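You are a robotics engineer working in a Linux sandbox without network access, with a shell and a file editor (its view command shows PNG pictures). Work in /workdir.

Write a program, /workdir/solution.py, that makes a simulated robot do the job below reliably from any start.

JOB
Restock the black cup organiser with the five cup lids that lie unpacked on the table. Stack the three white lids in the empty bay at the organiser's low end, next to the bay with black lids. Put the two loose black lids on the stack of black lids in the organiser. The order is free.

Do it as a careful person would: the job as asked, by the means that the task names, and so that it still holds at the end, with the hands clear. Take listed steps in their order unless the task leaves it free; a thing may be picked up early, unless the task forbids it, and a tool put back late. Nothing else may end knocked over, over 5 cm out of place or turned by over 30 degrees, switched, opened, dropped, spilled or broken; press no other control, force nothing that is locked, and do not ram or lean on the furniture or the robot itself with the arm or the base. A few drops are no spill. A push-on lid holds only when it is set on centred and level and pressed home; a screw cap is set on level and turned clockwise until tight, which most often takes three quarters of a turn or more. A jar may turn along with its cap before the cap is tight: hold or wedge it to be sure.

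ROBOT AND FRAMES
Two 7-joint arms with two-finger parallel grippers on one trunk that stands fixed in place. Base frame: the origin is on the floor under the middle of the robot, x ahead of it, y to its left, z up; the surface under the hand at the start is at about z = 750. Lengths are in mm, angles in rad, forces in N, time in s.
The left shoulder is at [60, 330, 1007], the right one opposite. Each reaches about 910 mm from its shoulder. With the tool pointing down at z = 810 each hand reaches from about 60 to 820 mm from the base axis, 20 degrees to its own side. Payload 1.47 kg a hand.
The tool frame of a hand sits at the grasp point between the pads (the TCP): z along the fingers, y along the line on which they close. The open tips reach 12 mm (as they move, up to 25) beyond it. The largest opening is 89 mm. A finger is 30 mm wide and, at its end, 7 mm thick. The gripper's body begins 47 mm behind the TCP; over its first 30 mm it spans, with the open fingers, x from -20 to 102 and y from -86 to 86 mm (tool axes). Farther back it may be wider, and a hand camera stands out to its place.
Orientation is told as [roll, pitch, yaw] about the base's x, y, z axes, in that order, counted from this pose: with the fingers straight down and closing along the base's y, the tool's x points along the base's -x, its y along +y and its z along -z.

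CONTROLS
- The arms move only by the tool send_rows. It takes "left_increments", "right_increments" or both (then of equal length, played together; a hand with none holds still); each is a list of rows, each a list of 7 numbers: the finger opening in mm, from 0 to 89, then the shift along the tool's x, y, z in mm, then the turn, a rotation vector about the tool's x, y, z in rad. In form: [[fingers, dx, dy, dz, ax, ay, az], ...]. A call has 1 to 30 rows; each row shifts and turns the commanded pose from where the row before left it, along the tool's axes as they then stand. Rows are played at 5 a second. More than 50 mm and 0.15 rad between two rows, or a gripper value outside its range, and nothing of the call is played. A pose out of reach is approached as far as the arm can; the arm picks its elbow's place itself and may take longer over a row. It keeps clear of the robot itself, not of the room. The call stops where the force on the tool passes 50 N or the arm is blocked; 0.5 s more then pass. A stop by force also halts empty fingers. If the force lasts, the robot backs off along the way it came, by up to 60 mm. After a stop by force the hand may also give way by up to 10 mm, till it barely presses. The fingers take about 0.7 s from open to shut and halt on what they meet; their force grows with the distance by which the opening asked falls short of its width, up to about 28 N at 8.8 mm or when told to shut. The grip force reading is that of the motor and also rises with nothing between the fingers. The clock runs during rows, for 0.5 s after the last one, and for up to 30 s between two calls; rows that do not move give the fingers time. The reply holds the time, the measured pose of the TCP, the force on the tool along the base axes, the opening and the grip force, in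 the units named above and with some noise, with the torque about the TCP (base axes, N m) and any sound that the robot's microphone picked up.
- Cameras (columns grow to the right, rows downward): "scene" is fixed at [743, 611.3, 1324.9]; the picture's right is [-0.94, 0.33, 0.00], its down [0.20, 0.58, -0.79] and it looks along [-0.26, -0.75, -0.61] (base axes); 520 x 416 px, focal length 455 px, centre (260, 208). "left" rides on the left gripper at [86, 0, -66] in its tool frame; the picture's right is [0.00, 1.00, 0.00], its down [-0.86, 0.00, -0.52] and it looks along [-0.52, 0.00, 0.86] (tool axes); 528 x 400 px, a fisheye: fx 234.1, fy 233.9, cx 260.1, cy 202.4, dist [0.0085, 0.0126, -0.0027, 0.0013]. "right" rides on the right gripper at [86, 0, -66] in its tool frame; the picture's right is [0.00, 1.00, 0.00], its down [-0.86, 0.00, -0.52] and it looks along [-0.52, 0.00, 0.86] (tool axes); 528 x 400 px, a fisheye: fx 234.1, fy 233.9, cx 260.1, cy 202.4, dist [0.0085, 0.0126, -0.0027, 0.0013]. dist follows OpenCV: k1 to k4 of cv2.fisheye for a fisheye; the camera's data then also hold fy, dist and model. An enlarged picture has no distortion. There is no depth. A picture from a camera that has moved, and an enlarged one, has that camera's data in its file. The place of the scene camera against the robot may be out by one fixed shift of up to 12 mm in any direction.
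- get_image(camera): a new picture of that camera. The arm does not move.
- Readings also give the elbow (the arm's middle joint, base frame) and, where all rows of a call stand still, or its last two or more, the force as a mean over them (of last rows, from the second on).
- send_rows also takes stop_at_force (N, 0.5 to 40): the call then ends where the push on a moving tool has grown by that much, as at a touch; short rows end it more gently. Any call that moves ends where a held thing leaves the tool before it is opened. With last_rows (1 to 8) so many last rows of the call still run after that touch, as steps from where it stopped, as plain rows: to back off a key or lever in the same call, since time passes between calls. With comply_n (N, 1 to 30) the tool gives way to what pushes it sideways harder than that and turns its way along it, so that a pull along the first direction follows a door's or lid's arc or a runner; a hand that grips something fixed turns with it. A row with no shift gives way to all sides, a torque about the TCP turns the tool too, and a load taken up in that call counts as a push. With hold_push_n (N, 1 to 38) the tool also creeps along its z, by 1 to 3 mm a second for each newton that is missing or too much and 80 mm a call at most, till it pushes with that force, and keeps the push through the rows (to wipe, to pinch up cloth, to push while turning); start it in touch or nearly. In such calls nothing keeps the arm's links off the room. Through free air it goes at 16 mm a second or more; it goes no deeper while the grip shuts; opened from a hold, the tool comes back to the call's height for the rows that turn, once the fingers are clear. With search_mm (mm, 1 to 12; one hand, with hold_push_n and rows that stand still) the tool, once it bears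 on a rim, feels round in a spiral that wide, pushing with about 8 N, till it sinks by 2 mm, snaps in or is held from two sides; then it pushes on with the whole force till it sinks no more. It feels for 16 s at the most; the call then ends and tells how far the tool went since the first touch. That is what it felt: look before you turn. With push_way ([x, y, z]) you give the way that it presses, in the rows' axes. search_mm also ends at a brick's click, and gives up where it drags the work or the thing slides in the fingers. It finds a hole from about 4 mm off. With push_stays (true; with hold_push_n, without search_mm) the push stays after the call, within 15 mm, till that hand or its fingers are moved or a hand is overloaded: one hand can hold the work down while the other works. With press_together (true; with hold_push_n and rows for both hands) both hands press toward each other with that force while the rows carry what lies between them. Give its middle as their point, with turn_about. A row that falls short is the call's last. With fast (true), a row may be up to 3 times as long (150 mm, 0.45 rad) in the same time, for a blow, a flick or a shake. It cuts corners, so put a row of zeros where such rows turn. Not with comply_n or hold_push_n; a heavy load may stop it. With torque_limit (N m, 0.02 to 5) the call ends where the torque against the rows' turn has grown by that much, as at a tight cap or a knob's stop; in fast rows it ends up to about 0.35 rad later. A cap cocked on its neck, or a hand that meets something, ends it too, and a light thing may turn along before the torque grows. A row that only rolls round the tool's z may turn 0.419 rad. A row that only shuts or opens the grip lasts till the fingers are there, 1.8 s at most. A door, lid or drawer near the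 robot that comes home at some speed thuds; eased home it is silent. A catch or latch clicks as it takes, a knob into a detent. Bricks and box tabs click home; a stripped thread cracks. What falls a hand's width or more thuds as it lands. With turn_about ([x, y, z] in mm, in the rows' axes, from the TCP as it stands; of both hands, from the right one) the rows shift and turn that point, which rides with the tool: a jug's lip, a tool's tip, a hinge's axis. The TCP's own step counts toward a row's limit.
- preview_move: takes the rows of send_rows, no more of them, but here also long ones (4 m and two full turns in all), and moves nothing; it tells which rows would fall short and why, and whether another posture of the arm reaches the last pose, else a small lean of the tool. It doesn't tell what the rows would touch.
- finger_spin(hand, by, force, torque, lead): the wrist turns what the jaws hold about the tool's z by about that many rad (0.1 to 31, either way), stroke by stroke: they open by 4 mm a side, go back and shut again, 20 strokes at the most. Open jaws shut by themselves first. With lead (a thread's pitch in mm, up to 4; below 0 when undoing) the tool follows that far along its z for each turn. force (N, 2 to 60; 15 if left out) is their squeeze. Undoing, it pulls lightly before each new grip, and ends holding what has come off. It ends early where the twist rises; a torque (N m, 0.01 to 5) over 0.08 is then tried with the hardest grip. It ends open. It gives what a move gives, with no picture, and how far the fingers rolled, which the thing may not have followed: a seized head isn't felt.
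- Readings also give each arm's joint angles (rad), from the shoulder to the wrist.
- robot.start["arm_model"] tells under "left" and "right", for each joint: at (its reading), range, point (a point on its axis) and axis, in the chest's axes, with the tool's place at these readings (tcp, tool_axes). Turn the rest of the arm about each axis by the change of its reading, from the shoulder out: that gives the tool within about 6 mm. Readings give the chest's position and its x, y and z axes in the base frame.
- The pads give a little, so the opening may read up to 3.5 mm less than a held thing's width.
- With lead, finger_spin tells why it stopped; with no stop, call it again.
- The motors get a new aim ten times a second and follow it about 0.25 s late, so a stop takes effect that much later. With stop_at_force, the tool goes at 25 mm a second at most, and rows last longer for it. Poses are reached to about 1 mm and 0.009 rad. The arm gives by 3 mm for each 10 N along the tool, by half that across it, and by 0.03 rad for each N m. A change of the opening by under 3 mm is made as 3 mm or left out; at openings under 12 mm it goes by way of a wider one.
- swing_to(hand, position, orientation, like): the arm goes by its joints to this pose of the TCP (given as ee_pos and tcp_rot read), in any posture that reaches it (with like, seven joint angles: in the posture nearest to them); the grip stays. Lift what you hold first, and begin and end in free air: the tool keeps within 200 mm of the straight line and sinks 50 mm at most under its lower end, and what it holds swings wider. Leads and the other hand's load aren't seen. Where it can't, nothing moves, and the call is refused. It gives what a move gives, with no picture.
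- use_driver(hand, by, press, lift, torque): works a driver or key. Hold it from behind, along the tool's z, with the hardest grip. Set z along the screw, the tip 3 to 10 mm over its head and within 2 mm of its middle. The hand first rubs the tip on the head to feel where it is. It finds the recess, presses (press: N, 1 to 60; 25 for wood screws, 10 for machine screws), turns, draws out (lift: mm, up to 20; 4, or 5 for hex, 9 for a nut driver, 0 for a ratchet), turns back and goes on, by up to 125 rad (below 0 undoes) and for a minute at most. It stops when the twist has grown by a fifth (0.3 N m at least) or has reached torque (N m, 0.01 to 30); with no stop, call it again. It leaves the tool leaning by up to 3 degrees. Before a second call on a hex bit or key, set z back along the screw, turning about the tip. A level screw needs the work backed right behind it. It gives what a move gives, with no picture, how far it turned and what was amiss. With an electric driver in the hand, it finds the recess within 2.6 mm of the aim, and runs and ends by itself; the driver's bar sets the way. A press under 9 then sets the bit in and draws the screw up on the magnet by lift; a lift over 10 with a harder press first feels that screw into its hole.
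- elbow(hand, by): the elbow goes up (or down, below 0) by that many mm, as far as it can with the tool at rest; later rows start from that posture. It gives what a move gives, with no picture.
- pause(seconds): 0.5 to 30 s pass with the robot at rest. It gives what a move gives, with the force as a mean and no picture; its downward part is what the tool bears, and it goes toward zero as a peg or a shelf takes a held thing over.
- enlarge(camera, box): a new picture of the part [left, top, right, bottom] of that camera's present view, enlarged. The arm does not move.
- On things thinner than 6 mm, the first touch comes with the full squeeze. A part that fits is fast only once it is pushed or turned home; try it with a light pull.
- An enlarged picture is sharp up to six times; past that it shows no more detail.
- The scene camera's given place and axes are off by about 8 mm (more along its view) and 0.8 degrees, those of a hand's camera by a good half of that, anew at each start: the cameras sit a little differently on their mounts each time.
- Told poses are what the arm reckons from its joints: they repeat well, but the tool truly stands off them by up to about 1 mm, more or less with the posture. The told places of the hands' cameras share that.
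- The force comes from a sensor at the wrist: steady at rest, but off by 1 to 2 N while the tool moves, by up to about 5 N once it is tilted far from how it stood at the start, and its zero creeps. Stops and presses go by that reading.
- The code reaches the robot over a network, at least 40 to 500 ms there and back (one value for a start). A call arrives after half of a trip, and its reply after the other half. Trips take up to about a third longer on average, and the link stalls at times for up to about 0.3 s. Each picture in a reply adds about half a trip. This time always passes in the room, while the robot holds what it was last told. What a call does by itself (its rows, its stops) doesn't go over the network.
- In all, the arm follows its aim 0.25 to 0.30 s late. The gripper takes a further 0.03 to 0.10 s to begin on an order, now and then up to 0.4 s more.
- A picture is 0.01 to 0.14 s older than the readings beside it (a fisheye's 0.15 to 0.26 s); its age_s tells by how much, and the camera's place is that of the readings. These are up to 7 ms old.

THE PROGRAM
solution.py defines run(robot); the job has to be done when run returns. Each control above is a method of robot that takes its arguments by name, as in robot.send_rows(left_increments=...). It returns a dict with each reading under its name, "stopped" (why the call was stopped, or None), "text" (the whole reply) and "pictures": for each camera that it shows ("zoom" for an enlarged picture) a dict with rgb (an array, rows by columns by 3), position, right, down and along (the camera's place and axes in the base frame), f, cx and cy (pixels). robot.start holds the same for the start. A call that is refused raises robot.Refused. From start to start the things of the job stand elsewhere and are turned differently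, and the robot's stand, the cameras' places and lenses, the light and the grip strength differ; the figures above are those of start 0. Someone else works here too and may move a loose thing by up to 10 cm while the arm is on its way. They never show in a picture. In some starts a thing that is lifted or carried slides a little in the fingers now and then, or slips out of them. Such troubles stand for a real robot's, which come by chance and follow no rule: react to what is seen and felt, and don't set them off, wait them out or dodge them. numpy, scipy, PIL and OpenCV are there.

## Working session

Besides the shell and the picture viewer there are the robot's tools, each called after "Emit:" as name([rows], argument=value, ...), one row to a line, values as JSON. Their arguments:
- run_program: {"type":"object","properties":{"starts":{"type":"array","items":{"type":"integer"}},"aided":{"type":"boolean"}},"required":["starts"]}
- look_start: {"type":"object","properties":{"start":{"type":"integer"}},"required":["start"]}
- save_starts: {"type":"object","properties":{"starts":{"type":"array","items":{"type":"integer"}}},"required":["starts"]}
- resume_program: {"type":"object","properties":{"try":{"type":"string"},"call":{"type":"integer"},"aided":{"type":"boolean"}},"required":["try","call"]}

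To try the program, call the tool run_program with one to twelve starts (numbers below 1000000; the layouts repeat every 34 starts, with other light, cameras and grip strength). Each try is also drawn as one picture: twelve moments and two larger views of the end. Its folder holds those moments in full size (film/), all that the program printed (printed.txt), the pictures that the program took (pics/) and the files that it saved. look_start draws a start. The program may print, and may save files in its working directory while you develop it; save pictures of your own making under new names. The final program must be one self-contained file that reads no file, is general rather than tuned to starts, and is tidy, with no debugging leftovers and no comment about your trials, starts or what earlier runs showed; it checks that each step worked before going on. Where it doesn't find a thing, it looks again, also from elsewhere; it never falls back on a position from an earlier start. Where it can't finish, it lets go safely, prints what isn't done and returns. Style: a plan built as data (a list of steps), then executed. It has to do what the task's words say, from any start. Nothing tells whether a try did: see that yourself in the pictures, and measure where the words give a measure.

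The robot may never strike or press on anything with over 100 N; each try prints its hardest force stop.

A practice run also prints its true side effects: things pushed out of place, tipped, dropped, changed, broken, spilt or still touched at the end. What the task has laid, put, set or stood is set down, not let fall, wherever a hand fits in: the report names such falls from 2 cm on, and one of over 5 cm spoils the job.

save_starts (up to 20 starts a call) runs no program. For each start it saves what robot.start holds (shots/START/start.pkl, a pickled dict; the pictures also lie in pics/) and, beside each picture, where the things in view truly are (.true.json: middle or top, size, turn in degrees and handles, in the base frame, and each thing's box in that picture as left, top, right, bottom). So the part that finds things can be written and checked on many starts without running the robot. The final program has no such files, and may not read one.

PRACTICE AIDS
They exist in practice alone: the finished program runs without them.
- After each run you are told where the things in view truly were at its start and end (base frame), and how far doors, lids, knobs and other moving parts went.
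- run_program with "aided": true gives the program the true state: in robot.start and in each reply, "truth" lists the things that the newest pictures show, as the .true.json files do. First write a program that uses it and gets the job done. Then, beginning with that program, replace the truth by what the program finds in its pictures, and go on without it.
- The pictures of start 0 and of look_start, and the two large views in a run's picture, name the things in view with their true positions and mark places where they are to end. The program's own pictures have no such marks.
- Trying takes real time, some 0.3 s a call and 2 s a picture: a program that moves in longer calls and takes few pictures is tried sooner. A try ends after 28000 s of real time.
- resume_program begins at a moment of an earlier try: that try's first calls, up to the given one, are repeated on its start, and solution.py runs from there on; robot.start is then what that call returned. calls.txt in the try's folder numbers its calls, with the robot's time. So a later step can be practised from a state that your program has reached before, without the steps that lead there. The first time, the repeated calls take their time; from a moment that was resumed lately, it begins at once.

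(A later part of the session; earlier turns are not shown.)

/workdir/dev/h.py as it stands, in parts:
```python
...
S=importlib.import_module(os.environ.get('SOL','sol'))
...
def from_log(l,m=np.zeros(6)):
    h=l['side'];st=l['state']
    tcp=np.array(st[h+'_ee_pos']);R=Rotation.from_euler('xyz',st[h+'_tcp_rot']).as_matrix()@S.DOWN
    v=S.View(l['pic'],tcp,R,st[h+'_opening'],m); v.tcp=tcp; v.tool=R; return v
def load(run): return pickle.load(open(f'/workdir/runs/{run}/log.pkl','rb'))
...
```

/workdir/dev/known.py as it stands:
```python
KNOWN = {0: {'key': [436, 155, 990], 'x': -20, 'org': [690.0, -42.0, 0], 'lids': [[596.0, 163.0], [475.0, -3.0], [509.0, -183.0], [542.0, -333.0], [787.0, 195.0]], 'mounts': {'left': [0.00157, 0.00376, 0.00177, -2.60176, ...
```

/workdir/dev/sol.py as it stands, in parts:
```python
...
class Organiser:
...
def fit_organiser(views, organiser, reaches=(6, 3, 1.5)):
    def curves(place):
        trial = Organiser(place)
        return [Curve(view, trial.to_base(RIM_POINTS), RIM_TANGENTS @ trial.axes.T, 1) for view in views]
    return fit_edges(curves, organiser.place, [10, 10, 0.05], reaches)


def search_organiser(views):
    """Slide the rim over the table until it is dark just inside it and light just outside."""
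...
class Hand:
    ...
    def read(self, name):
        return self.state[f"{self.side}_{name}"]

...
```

```bash
cd /workdir/dev; cat > t19.py <<'E'
from h import *
exec(open('known.py').read())
KNOWN[1]=dict(org=[640,58,0])
def ev(V,org):
    f=S.fit_organiser(V,S.Organiser(org)); w=[S.fit_organiser(V,S.Organiser(np.add(org,d))) for d in ([25,0,0],[0,25,0],[-40,30,0],[0,60,0])]
    return '%.2f/%.2f %s [%s]'%(f.match,f.seen,(f.values-org)*[1,1,57],' '.join('%.2f'%x.match for x in w))
for run,st in (('019_start0',0),('013_start0',0),('013_start1',1)):
    L=load(run); i=0; n=0
    while i<len(L):
        j=i
        while j<len(L) and L[j]['tag']==L[i]['tag'] and L[j]['side']==L[i]['side']: j+=1
        if L[i]['tag'] in('inspect','rescue'):
            k=2 if L[i]['tag']=='inspect' else 4
            n+=1
            if n<9 and (run[:3]=='019' or n%2): print(run,i,L[i]['tag'],L[i]['side'],ev([from_log(l,l['mount']) for l in L[i:i+k]],KNOWN[st]['org']))
            if run[:3]=='019' and j>i+k and n<6:
                V=[from_log(l,l['mount']) for l in L[i+k:j]]
                for m in range(1,len(V)+1):
                    f=S.search_organiser(V[:m]); print('     search',m,f.values*[1,1,57],'%.2f'%f.match)
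        i=j
for st,run in ((2,'018_start2'),(4,'018_start4'),(5,'018_start5'),(8,'018_start8'),(23,'018_start23')):
    L=load(run)
    for side in ('left','right'): print(run,side,ev([from_log(l,l['mount']) for l in L if l['side']==side][-4:],KNOWN[st]['org']))
E
python t19.py
```

```text
019_start0 0 inspect left 0.57/0.41 [-0.9  0.1 -0. ] [0.30 0.20 0.17 0.18]
019_start0 2 rescue left 0.46/0.78 [-0.2  0.7  0. ] [0.19 0.14 0.12 0.17]
     search 1 [770.7 -84.2  31.7] 0.31
     search 2 [770.5 -59.   16. ] 0.28
     search 3 [692.  -41.2   0.2] 0.66
019_start0 9 inspect left 0.51/0.41 [-0.9  0.7  0. ] [0.31 0.19 0.19 0.15]
     search 1 [768.9 -84.6  29. ] 0.23
     search 2 [771.3 -61.8  16.1] 0.28
     search 3 [691.5 -41.1   0.1] 0.64
019_start0 14 inspect right 0.60/0.49 [ 0.4  0.5 -0.2] [0.34 0.12 0.14 0.12]
019_start0 16 rescue right 0.46/0.66 [ 0.8  0.6 -0.4] [0.17 0.11 0.10 0.13]
     search 1 [714.9 -39.4   2.7] 0.42
     search 2 [726.8 -42.8   5.5] 0.34
     search 3 [722.6 -41.1   2.4] 0.34
     search 4 [726.3 -41.6   4.6] 0.33
     search 5 [726.2 -41.2   4.5] 0.33
     search 6 [722.8 -38.9   2.1] 0.32
019_start0 26 inspect right 0.62/0.49 [ 0.3  0.7 -0.1] [0.33 0.11 0.15 0.11]
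019_start0 28 rescue right 0.45/0.67 [ 1.7  0.8 -0.7] [0.16 0.11 0.09 0.13]
013_start0 18 inspect left 0.87/0.41 [-0.5  0.6  0. ] [0.20 0.40 0.13 0.15]
013_start0 25 inspect left 0.81/0.41 [-0.3  0.5  0.1] [0.24 0.34 0.15 0.18]
013_start0 37 inspect left 0.88/0.42 [-1.2  0.4 -0.1] [0.29 0.37 0.16 0.16]
013_start0 45 inspect right 0.86/0.51 [ 0.7  0.3 -0.1] [0.28 0.21 0.09 0.19]
013_start1 18 inspect left 0.83/0.45 [0.5 0.9 0.2] [0.32 0.38 0.16 0.20]
013_start1 30 inspect left 0.70/0.45 [0.2 1.3 0.2] [0.32 0.32 0.15 0.14]
013_start1 42 inspect left 0.80/0.49 [0.9 0.5 0.3] [0.30 0.35 0.14 0.18]
013_start1 50 inspect right 0.92/0.46 [ 0.6 -0.4 -0.1] [0.27 0.20 0.07 0.15]
018_start2 left 0.94/0.74 [-0.3 -1.6 -0.1] [0.18 0.30 0.12 0.11]
018_start2 right 0.76/0.74 [-0.4 -0.4  0. ] [0.14 0.17 0.10 0.10]
018_start4 left 0.62/0.72 [ 0.4 -1.1 -0.2] [0.19 0.23 0.20 0.14]
018_start4 right 0.49/0.72 [ 0.3 -0.5 -0.2] [0.13 0.15 0.09 0.13]
018_start5 left 0.82/0.70 [ 0.4 -0.4  0.1] [0.11 0.26 0.11 0.11]
018_start5 right 0.67/0.75 [ 0.1  0.4 -0.2] [0.13 0.24 0.11 0.10]
018_start8 left 0.72/0.74 [ 1.  -0.8  0.2] [0.16 0.26 0.12 0.12]
018_start8 right 0.73/0.72 [-0.2 -0.5 -0.1] [0.14 0.26 0.13 0.13]
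018_start23 left 0.70/0.72 [ 0.4 -0.1  0. ] [0.15 0.28 0.11 0.09]
018_start23 right 0.80/0.69 [ 0.   0.1 -0.2] [0.13 0.30 0.12 0.10]
```

```bash
cd /workdir; ls; ls dev; wc -l dev/p1.py dev/p2.py; cat dev/p1.py
```

```text
dev
pics
runs
shots
solution.py
start0
base.py
build.sh
cam.py
h.py
hole_mounts.pkl
known.py
m1.png
m2.png
model.py
mont.py
motion.py
mounts.pkl
p1.py
p1_old.py
p2.py
p2_old.py
pp.sh
search.py
sheet.py
shim.py
sol.py
summ.py
t1.py
t10.py
t11.py
t12.py
t13.py
t14.py
t15.py
t16.py
t17.py
t18.py
t19.py
t2.py
t3.py
t4.py
t5.py
t6.py
t7.py
t8.py
t9.py
true_mounts.pkl
vis.py
x1.py
x2.py
x3.py
  421 dev/p1.py
  605 dev/p2.py
 1026 total
"""Restock the cup organiser: three white lids into the empty bay, two black lids onto the black stack.

All measuring is done with the hand cameras. Lengths are in mm, angles in rad, forces in N.
"""
from dataclasses import dataclass, replace

import cv2
import numpy as np
from scipy.ndimage import gaussian_filter1d, maximum_filter
from scipy.optimize import least_squares
from scipy.spatial.transform import Rotation

WANTED = {"white": 3, "black": 2}

# The table and the lids. Heights on a lid count from its foot.
TABLE = 750.0
LID_RADIUS, LID_HEIGHT = 47.5, 17.0
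LID_RINGS = np.array([[47.0, 0.0], [47.0, 4.5], [39.6, 16.0]])  # radius and height of what forms the outline
CROWN_RING = {"white": (40.0, 16.3), "black": (38.6, 17.1)}  # where the rounded top edge turns bright
LID_FACE = 15.7  # the sunken top, with the sip hole
SIP_HOLE_RADIUS = 29.8
NEST_PITCH = 6.0

# The organiser, in its own frame: x inward from the middle of its low front face, y to the left.
BAY_FLOOR, WALL_TOP = 753.0, 802.0
BAYS = {"white": (56.0, 63.0), "black": (56.0, -71.0)}  # where the stacks stand
NOTCHES = {"white": (0.0, 62.5, 784.0), "black": (0.0, -62.5, 784.0)}  # the bottoms of the cuts in the front wall
RIM = np.array([  # the top edge of the outer walls, with the two notches in the front
    [150, 127, 870], [0, 127, 802], [0, 93, 802], [0, 85.5, 784], [0, 39.5, 784], [0, 32, 802],
    [0, -32, 802], [0, -39.5, 784], [0, -85.5, 784], [0, -93, 802], [0, -127, 802], [150, -127, 870]])
BLOCKS = np.array([  # x from, x to, y from, y to, top at x = 0, slope of the top
    [0, 4, -127, 127, 802, 0], [108, 112, -127, 127, 828, 0], [0, 186, -19, -13, 789, 0.355],
    [0, 186, 123, 127, 802, 0.452], [0, 186, -127, -123, 802, 0.452], [186, 290, -127, 127, 886, 0],
    [186, 290, -118, 118, 995, 0]])  # the last is the room that the cups take

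# The hand. Its "tip" is the point midway between the fingertips.
TIP = 14.0  # beyond the TCP
WRIST_BACK, WRIST_OUT, ARM_LENGTH = 260.8, 76.0, 643.0  # the wrist from the tip, and from the shoulder at most
SHUT_REACH = 11.0  # how far shut fingers reach beyond the tip
FINGER_HALF_WIDTH = 15.0
OPEN, LOOSE, GRIP, SHUT = 89.0, 86.0, 80.0, 0.0
FINGER_EDGES = [  # half width, stand-off from the pad, height above the tip
    [(15, 0, 0), (15, 7, 0), (15, 7, 38)],
    [(9, 14, 5), (9, 14, 39), (8, 20, 47.6), (8, 25, 52.4), (8, 30, 59.4), (8, 35, 63), (8, 43, 80), (8, 43, 100)]]
BODY_BOXES = [  # x from, x to, half width, height from, height to
    (-20, 20, 50, 61, 91), (60, 108, 30, 70, 130), (-40, 40, 55, 91, 240), (-57, 0, 40, 101, 200)]

# Heights of the tip.
LOOKOUT_Z, CRUISE_Z, HOVER_Z, CARRY_Z = 1000.0, 850.0, 835.0, 800.0
LOOKOUTS = [(670, 260), (420, 130)]  # for the left hand; the right one mirrors them
MORE_LOOKOUTS = [(540, 30), (520, 400), (330, 280), (740, 330)]
PARKING = (480, 520)

DOWN = np.diag([-1.0, 1.0, -1.0])
FIXED = 1e-4  # the slack of a value that a fit is to leave as it is


# ---------------------------------------------------------------- geometry

def turn(vector):
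    return Rotation.from_rotvec(vector).as_matrix()


def tipped(tilt):
    """The rotation that tips the vertical toward the horizontal vector `tilt`, by its length."""
    return turn([-tilt[1], tilt[0], 0.0])


def length(vectors):
    return np.linalg.norm(vectors, axis=-1)


def unit(vectors):
    return vectors / length(vectors)[..., None]


def heading(angle):
    return np.stack([np.cos(angle), np.sin(angle)], -1)


def compass(count):
    return heading(np.arange(count) * 2 * np.pi / count)


def grid(*axes):
    return np.stack(np.meshgrid(*axes, indexing="ij"), -1)


def at_height(places, z):
    xy = np.asarray(places, float)[..., :2]
    return np.concatenate([xy, np.broadcast_to(z, xy.shape[:-1])[..., None]], -1)


def along_path(corners, spacing):
    """Points and tangents at about that spacing along a broken line."""
    corners = np.asarray(corners, float)
    points, tangents = [], []
    for start, leg in zip(corners, np.diff(corners, axis=0)):
        count = max(1, round(length(leg) / spacing))
        points.append(start + np.outer((np.arange(count) + 0.5) / count, leg))
        tangents.append(np.tile(unit(leg), (count, 1)))
    return np.concatenate(points), np.concatenate(tangents)


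@dataclass
class Lid:
    colour: str
    foot: np.ndarray
    tilt: tuple = (0.0, 0.0)
    match: float = 0.0  # how well it fitted the pictures, from 0 to 1

    def up(self):
        return tipped(self.tilt)[:, 2]


class Organiser:
    def __init__(self, place):
        self.place = np.array(place, float)  # x, y, yaw
        self.origin, self.axes = at_height(self.place, 0.0), turn([0.0, 0.0, self.place[2]])

    def to_base(self, points):
        return self.origin + np.asarray(points, float) @ self.axes.T

    def to_local(self, points):
        return (points - self.origin) @ self.axes

    def covers(self, point):
        x, y, _ = self.to_local(point)
        return 0 < x < 290 and abs(y) < 127

    def in_front(self, point):
        """The point, drawn back to where a hand is free to travel and turn."""
        x, y, z = self.to_local(point)
        return self.to_base([x, y, z] if x < -80 else [-80.0, np.clip(y, -190, 190), z])

    def clearance(self, points):
        x, y, z = self.to_local(points).T[..., None]
        near, far, right, left, top, slope = BLOCKS.T
        beside = np.maximum.reduce([near - x, x - far, right - y, y - left])
        above = (z - top - slope * np.clip(x, near, far)) / np.hypot(1, slope)
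        return np.where((beside > 0) & (above > 0), np.hypot(beside, above), np.maximum(beside, above)).min()


# ---------------------------------------------------------------- pictures

class View:
    """A picture of a hand's fisheye camera, with the hand itself masked out."""

    def __init__(self, picture, tcp, tool, opening, mount):
        self.picture = picture
        red, green, blue = np.moveaxis(cv2.GaussianBlur(picture["rgb"].astype(np.float32), (0, 0), 0.6), -1, 0)
        self.tones = np.dstack([(red + green + blue) / 3, 1.2 * (blue - (red + green) / 2), 0.8 * (red - green)])
        u, _, v = np.linalg.svd(np.array([picture[axis] for axis in ("right", "down", "along")], float))
        self.told_axes = u @ v
        self.remount(mount)
        rows, columns = np.indices(red.shape)
        in_lens = np.hypot(columns - picture["cx"], rows - picture["cy"]) < 1.08 * picture["f"]
        self.clear = (in_lens & (rows > 2) & (rows < picture["cy"] + 0.56 * picture["f"])).astype(np.uint8)
        for side in (-1, 1):
            pad = grid([-18, 18], side * (opening / 2 + np.array([-2, 15])), [-30, 17])
            link = grid([-18, 18], side * np.array([opening / 2 - 8, 88]), [-80, -24])
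            for part in (pad, link):
                self.hide(tcp + part.reshape(-1, 3) @ tool.T)
        self.bright = np.percentile(self.tones[..., 0][self.clear > 0], 90)

    def remount(self, mount):
        """Correct the camera's told place by a small turn and shift in its own axes."""
        self.origin = np.array(self.picture["position"], float) + mount[3:] @ self.told_axes
        self.axes = turn(mount[:3]).T @ self.told_axes

    def local(self, points):
        return (points - self.origin) @ self.axes.T

    def project(self, points):
        lens, local = self.picture, self.local(points)
        radius = length(local[..., :2]) + 1e-9
        angle = np.arctan2(radius, local[..., 2])
        scale = angle * np.polyval([*lens["dist"][::-1], 1.0], angle ** 2) / radius
        return local[..., :2] * scale[..., None] * [lens["f"], lens["fy"]] + [lens["cx"], lens["cy"]]

    def hide(self, points):
        cv2.fillConvexPoly(self.clear, cv2.convexHull(self.project(points).astype(np.int32)), 0)

    def sample(self, points):
        """The tones (brightness first) at a two-dimensional array of points, and which of them are in sight."""
        pixels = self.project(points).astype(np.float32)
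        return (cv2.remap(self.tones, pixels, None, cv2.INTER_LINEAR),
                cv2.remap(self.clear, pixels, None, cv2.INTER_NEAREST) > 0)


@dataclass
class Curve:
    """An edge expected in a view; it runs anticlockwise as seen from above."""
    view: View
    points: np.ndarray
    tangents: np.ndarray
    sign: int = 0  # 1: brighter outside, -1: brighter inside, 0: any change of tone
    used: object = True  # which of the points count


@dataclass
class Fit:
    values: np.ndarray
    seen: float  # share of the curves that is in sight
    match: float  # share of that which lies on edges of the picture


def find_edges(curve, reach):
    """Search across a curve for edges; gives their points and normals (camera axes), weights and visibility."""
    view, points = curve.view, curve.points
    normals = unit(np.cross(points - view.origin, curve.tangents))
    pixel = length(points - view.origin) / view.picture["f"]
    across = np.linspace(-1, 1, 41)
    steps = across * (reach + 1.5 * pixel)[:, None]
    lines = points[:, None] + steps[..., None] * normals[:, None]
    tones, seen = zip(*(view.sample(lines + shift * curve.tangents[:, None]) for shift in (-1.6, -0.8, 0, 0.8, 1.6)))
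    seen = np.all(seen, (0, 2)) & curve.used
    spacing = steps[:, 1] - steps[:, 0]
    slope = np.gradient(gaussian_filter1d(np.mean(tones, 0), 1.0, axis=1), axis=1) * (pixel / spacing)[:, None, None]
    strength = np.maximum(curve.sign * slope[..., 0], 0) if curve.sign else length(slope)
    peaks = np.zeros(strength.shape, bool)
    peaks[:, 1:-1] = (strength[:, 1:-1] >= strength[:, :-2]) & (strength[:, 1:-1] > strength[:, 2:])
    row, best = np.arange(len(points)), (peaks * strength * np.exp(-(1.3 * across) ** 2)).argmax(1).clip(1, 39)
    before, top, after = (strength[row, best + k] for k in (-1, 0, 1))
    offset = steps[row, best] + spacing * np.clip(0.5 * (after - before) / (2 * top - before - after + 1e-6), -0.5, 0.5)
    weight = seen * peaks[row, best] * top ** 2 / (top ** 2 + 1.5 ** 2)
    return view.local(points + offset[:, None] * normals), normals @ view.axes.T, weight, seen, pixel


def fit_edges(curves, start, slack, reaches):
    """Move the values from `start`, by about `slack` at most, until curves(values) lie on the pictures' edges."""
    values = start = np.array(start, float)
    slack = np.array(slack, float)
    for reach in reaches:
        expected = curves(values)
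        found, normals, weight, seen, pixel = map(np.concatenate, zip(*(find_edges(c, reach) for c in expected)))

        def misses(trial):
            points = np.concatenate([c.view.local(c.points) for c in curves(trial)])
            return ((points - found) * normals).sum(1) / pixel

        tolerance = np.maximum(0.5, 0.25 * reach / pixel)
        for _ in range(4):
            miss = misses(values)
            jacobian = np.stack([(misses(values + nudge) - miss) * 1e3 for nudge in np.diag(slack) * 1e-3], 1)
            weighted = jacobian.T * weight / (1 + (miss / tolerance) ** 2)
            values = values - slack * np.linalg.solve(weighted @ jacobian + np.eye(len(start)),
                                                      weighted @ miss + (values - start) / slack)
    used = sum(np.broadcast_to(c.used, len(c.points)).sum() for c in expected)
    return Fit(values, seen.sum() / used, (weight * (np.abs(misses(values)) < 1.0)).sum() / max(seen.sum(), 1))


# ---------------------------------------------------------------- finding lids

AROUND = compass(90)
ALONG = at_height(AROUND[:, ::-1] * [-1, 1], 0.0)


def silhouette(eye, feet, directions):
    """The outline of level lids as seen from `eye`, on the plane of their feet."""
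    height = eye[2] - feet[..., 2:]
    spread = height / (height - LID_RINGS[:, 1])
    centres = eye[:2] + (feet[..., None, :2] - eye[:2]) * spread[..., None]
    radii = LID_RINGS[:, 0] * spread
    ring = (centres @ directions.T + radii[..., None]).argmax(-2)
    return np.take_along_axis(centres, ring[..., None], -2) + np.take_along_axis(radii, ring, -1)[..., None] * directions


def lid_curves(view, place, colour, where):
    """The edges that show of a lid at `place` (foot and tilt) on the "table", in the "air" or in a "bay"."""
    foot, axes = place[:3], tipped(place[3:])
    radius, height = CROWN_RING[colour]
    crown = Curve(view, foot + at_height(radius * AROUND, height) @ axes.T, ALONG @ axes.T, -1)
    if where == "bay":
        return [crown]
    eye = (view.origin - foot) @ axes
    facing = AROUND @ unit(eye)[:2]
    outline = Curve(view, foot + at_height(silhouette(eye, np.zeros(3), AROUND), 0.0) @ axes.T, crown.tangents)
    if where == "table" and colour == "white":  # its near foot fades into the table
        outline.used = facing < 0.35
    return [outline, replace(crown, used=facing > 0.1)]


def fit_lid(views, lid, where, slack, reaches=(4, 2.5, 1.5)):
    """Fit a lid to the views; `slack` tells how unsure its place, its height and its tilt are."""
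    def curves(place):
        return [curve for view in views for curve in lid_curves(view, place, lid.colour, where)]
    fit = fit_edges(curves, [*lid.foot, *lid.tilt], np.array(slack)[[0, 0, 1, 2, 2]], reaches)
    return Lid(lid.colour, fit.values[:3], fit.values[3:], fit.match * min(1.0, fit.seen / 0.8))


def lid_candidates(view):
    """Places on the table under the camera where edges run as the outline of a lid would."""
    span, margin, fine, pitch = max(view.origin[2] - TABLE, 160.0), 90.0, 1.5, 3.0
    corner = view.origin[:2] - span - margin
    tones, seen = view.sample(at_height(corner + grid(*[np.arange(0, 2 * (span + margin), fine)] * 2), TABLE))
    seen = cv2.erode(seen.astype(np.uint8), np.ones((5, 5), np.uint8))
    dx, dy = np.gradient(cv2.GaussianBlur(tones, (0, 0), 0.8), axis=(0, 1))
    xx, yy, xy = (cv2.GaussianBlur((a * b).sum(-1), (0, 0), 1.0) for a, b in ((dx, dx), (dy, dy), (dx, dy)))
    flow = (xx - yy + 2j * xy) / (xx + yy + 1.0) * seen
    offsets, directions = grid(*[np.arange(-span, span, pitch)] * 2), compass(32)
    feet = at_height(view.origin[:2] + offsets, TABLE)
    cells = np.rint((silhouette(view.origin, feet, directions) - corner) / fine).astype(int).clip(0, len(seen) - 1)
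    i, j = cells[..., 0], cells[..., 1]
    score = (flow[i, j] * (directions @ [1, -1j]) ** 2).real.sum(-1) / np.maximum(seen[i, j].sum(-1), 24)
    return feet[(score == maximum_filter(score, int(60 / pitch))) & (score > 0.5) & (length(offsets) < span)]


def wall_tone(view, foot):
    """The brightness of a lid's side wall against the bright parts of the picture; its top may glare."""
    near = AROUND[np.argsort(AROUND @ (view.origin - foot)[:2])[-40:]]
    return np.median(view.sample(foot + at_height(43.0 * near, 9.0)[None])[0][..., 0]) / view.bright


def sip_hole(view, foot):
    """The middle of the dark hole in a white lid, or None if it doesn't show."""
    offsets = grid(*[np.arange(-42, 42, 0.5)] * 2)
    points = foot + at_height(offsets, LID_FACE)
    tones, seen = view.sample(points)
    tone, top = tones[..., 0], length(offsets) < 36
    smooth = np.where(top, cv2.GaussianBlur(tone, (0, 0), 3), np.inf)
    darkest, white = np.unravel_index(smooth.argmin(), smooth.shape), np.median(tone[top])
    if not seen[top].all() or smooth[darkest] > 0.6 * white:
        return None
    weight = np.maximum(0.8 * white - tone, 0) * (length(offsets - offsets[darkest]) < 9)
    hole = (points * weight[..., None]).sum((0, 1)) / weight.sum()
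    return hole if abs(length(hole[:2] - foot[:2]) - SIP_HOLE_RADIUS) < 4 else None


def sight_lids(view):
    """The lids that lie on the table under the camera."""
    lids = []
    for foot in lid_candidates(view):
        colour = "white" if wall_tone(view, foot) > 0.3 else "black"
        lid = fit_lid([view], Lid(colour, foot), "table", (10, 8, FIXED))
        if lid.match > 0.45 and (colour == "black" or sip_hole(view, lid.foot) is not None):
            lids.append(lid)
    return lids


def fit_mount(views):
    """The camera mount that makes the white lids' sip holes agree among the views, and the misses in pixels."""
    holes, sightings = [], []
    for view in views:
        for lid in sight_lids(view):
            if lid.colour == "white":
                hole = sip_hole(view, lid.foot)
                if all(length(hole[:2] - known) > 30 for known in holes):
                    holes.append(hole[:2])
                sightings.append((view, length(hole[:2] - holes).argmin(), unit(view.local(hole))))
    slack = np.array([0.008] * 3 + [5.0] * 3)

    def misses(values):
        for view in views:
            view.remount(values[:6])
        places = at_height(values[6:].reshape(-1, 2), TABLE + LID_FACE)
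        return np.array([(unit(view.local(places[k])) - ray) * view.picture["f"] for view, k, ray in sightings])

    values = np.r_[np.zeros(6), np.ravel(holes)]
    for loss in ("soft_l1", "cauchy"):
        values = least_squares(lambda v: np.r_[misses(v).ravel() / 0.3, v[:6] / slack], values, loss=loss).x
    return values[:6], length(misses(values).reshape(-1, 3))


def top_in_bay(views, organiser, colour):
    """The best fit of a lid that lies about level in the bay of that colour."""
    guesses = [Lid(colour, organiser.to_base([BAYS[colour][0], BAYS[colour][1] + y, z]))
               for y in (-22, -11, 0, 10) for z in np.arange(BAY_FLOOR, WALL_TOP, 12)]
    return best_fit(views, [(lid, "bay") for lid in guesses], lambda lid: organiser.to_local(lid.foot)[0] > 46)


def lid_on_wall(views, organiser, colour):
    """The best fit of a lid that lies on the front wall of that bay, or leans on it from either side."""
    poses = [(x, WALL_TOP, 0.0) for x in (5, 17, 29, 41)]
    for side in (-1, 1):
        for tilt in np.arange(0.5, 1.25, 0.14):
            x = (WALL_TOP - TABLE) / np.tan(tilt) - LID_RADIUS * np.cos(tilt)
            poses.append((side * x, TABLE + LID_RADIUS * np.sin(tilt), side * tilt))
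    guesses = [(Lid(colour, organiser.to_base([x, BAYS[colour][1] + y, z]), tilt * organiser.axes[:2, 0]),
                "air" if tilt < 0 else "bay") for x, z, tilt in poses for y in range(-24, 25, 12)]
    return best_fit(views, guesses, lambda lid: organiser.to_local(lid.foot)[0] < 46 and lid.foot[2] > TABLE + 12)


def best_fit(views, guesses, allowed):
    fits = [fit_lid(views, fit_lid(views, lid, where, (8, 10, 0.15), (8, 4, 2)), where, (6, 8, 0.1))
            for lid, where in guesses]
    return max(filter(allowed, fits), key=lambda lid: lid.match, default=guesses[0][0])


# ---------------------------------------------------------------- finding the organiser

RIM_POINTS, RIM_TANGENTS = along_path(RIM, 4.0)


def fit_organiser(views, organiser, reaches=(6, 3, 1.5)):
    def curves(place):
        trial = Organiser(place)
        return [Curve(view, trial.to_base(RIM_POINTS), RIM_TANGENTS @ trial.axes.T, 1) for view in views]
    return fit_edges(curves, organiser.place, [10, 10, 0.05], reaches)


def search_organiser(views):
    """Slide the rim over the table until it is dark just inside it and light just outside."""
    cell = 4.0
    plane = grid(np.arange(250, 950, cell), np.arange(-500, 500, cell))
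    probes = [(np.array([0, y, 802]), np.array([1, 0, 0])) for y in (-110, -80, -40, -15, 15, 40, 80, 110)]
    probes += [(np.array([x, 127 * side, 802 + 0.45 * x]), np.array([0, -side, 0]))
               for x in (15, 55, 95, 135) for side in (-1, 1)]
    darkness = {}
    for z in {point[2] for point, _ in probes}:
        samples = [(view, *view.sample(at_height(plane, z))) for view in views]
        darkness[z] = (sum(seen * (1 / (1 + (tones[..., 0] / (0.13 * view.bright)) ** 4) - 0.5)
                           for view, tones, seen in samples) / np.maximum(sum(seen for *_, seen in samples), 1))
    places = []
    for yaw in np.arange(-0.6, 0.61, 0.05):
        score = sum(sign * np.roll(darkness[point[2]],
                                   -np.rint((turn([0, 0, yaw]) @ (point + sign * 8 * inward))[:2] / cell).astype(int), (0, 1))
                    for point, inward in probes for sign in (1, -1))
        score = cv2.GaussianBlur(score, (0, 0), 1.5)
        places.append((score.max(), *plane.reshape(-1, 2)[score.argmax()], yaw))
    return fit_organiser(views, Organiser(max(places)[1:]), (12, 8, 5, 3, 2))
```

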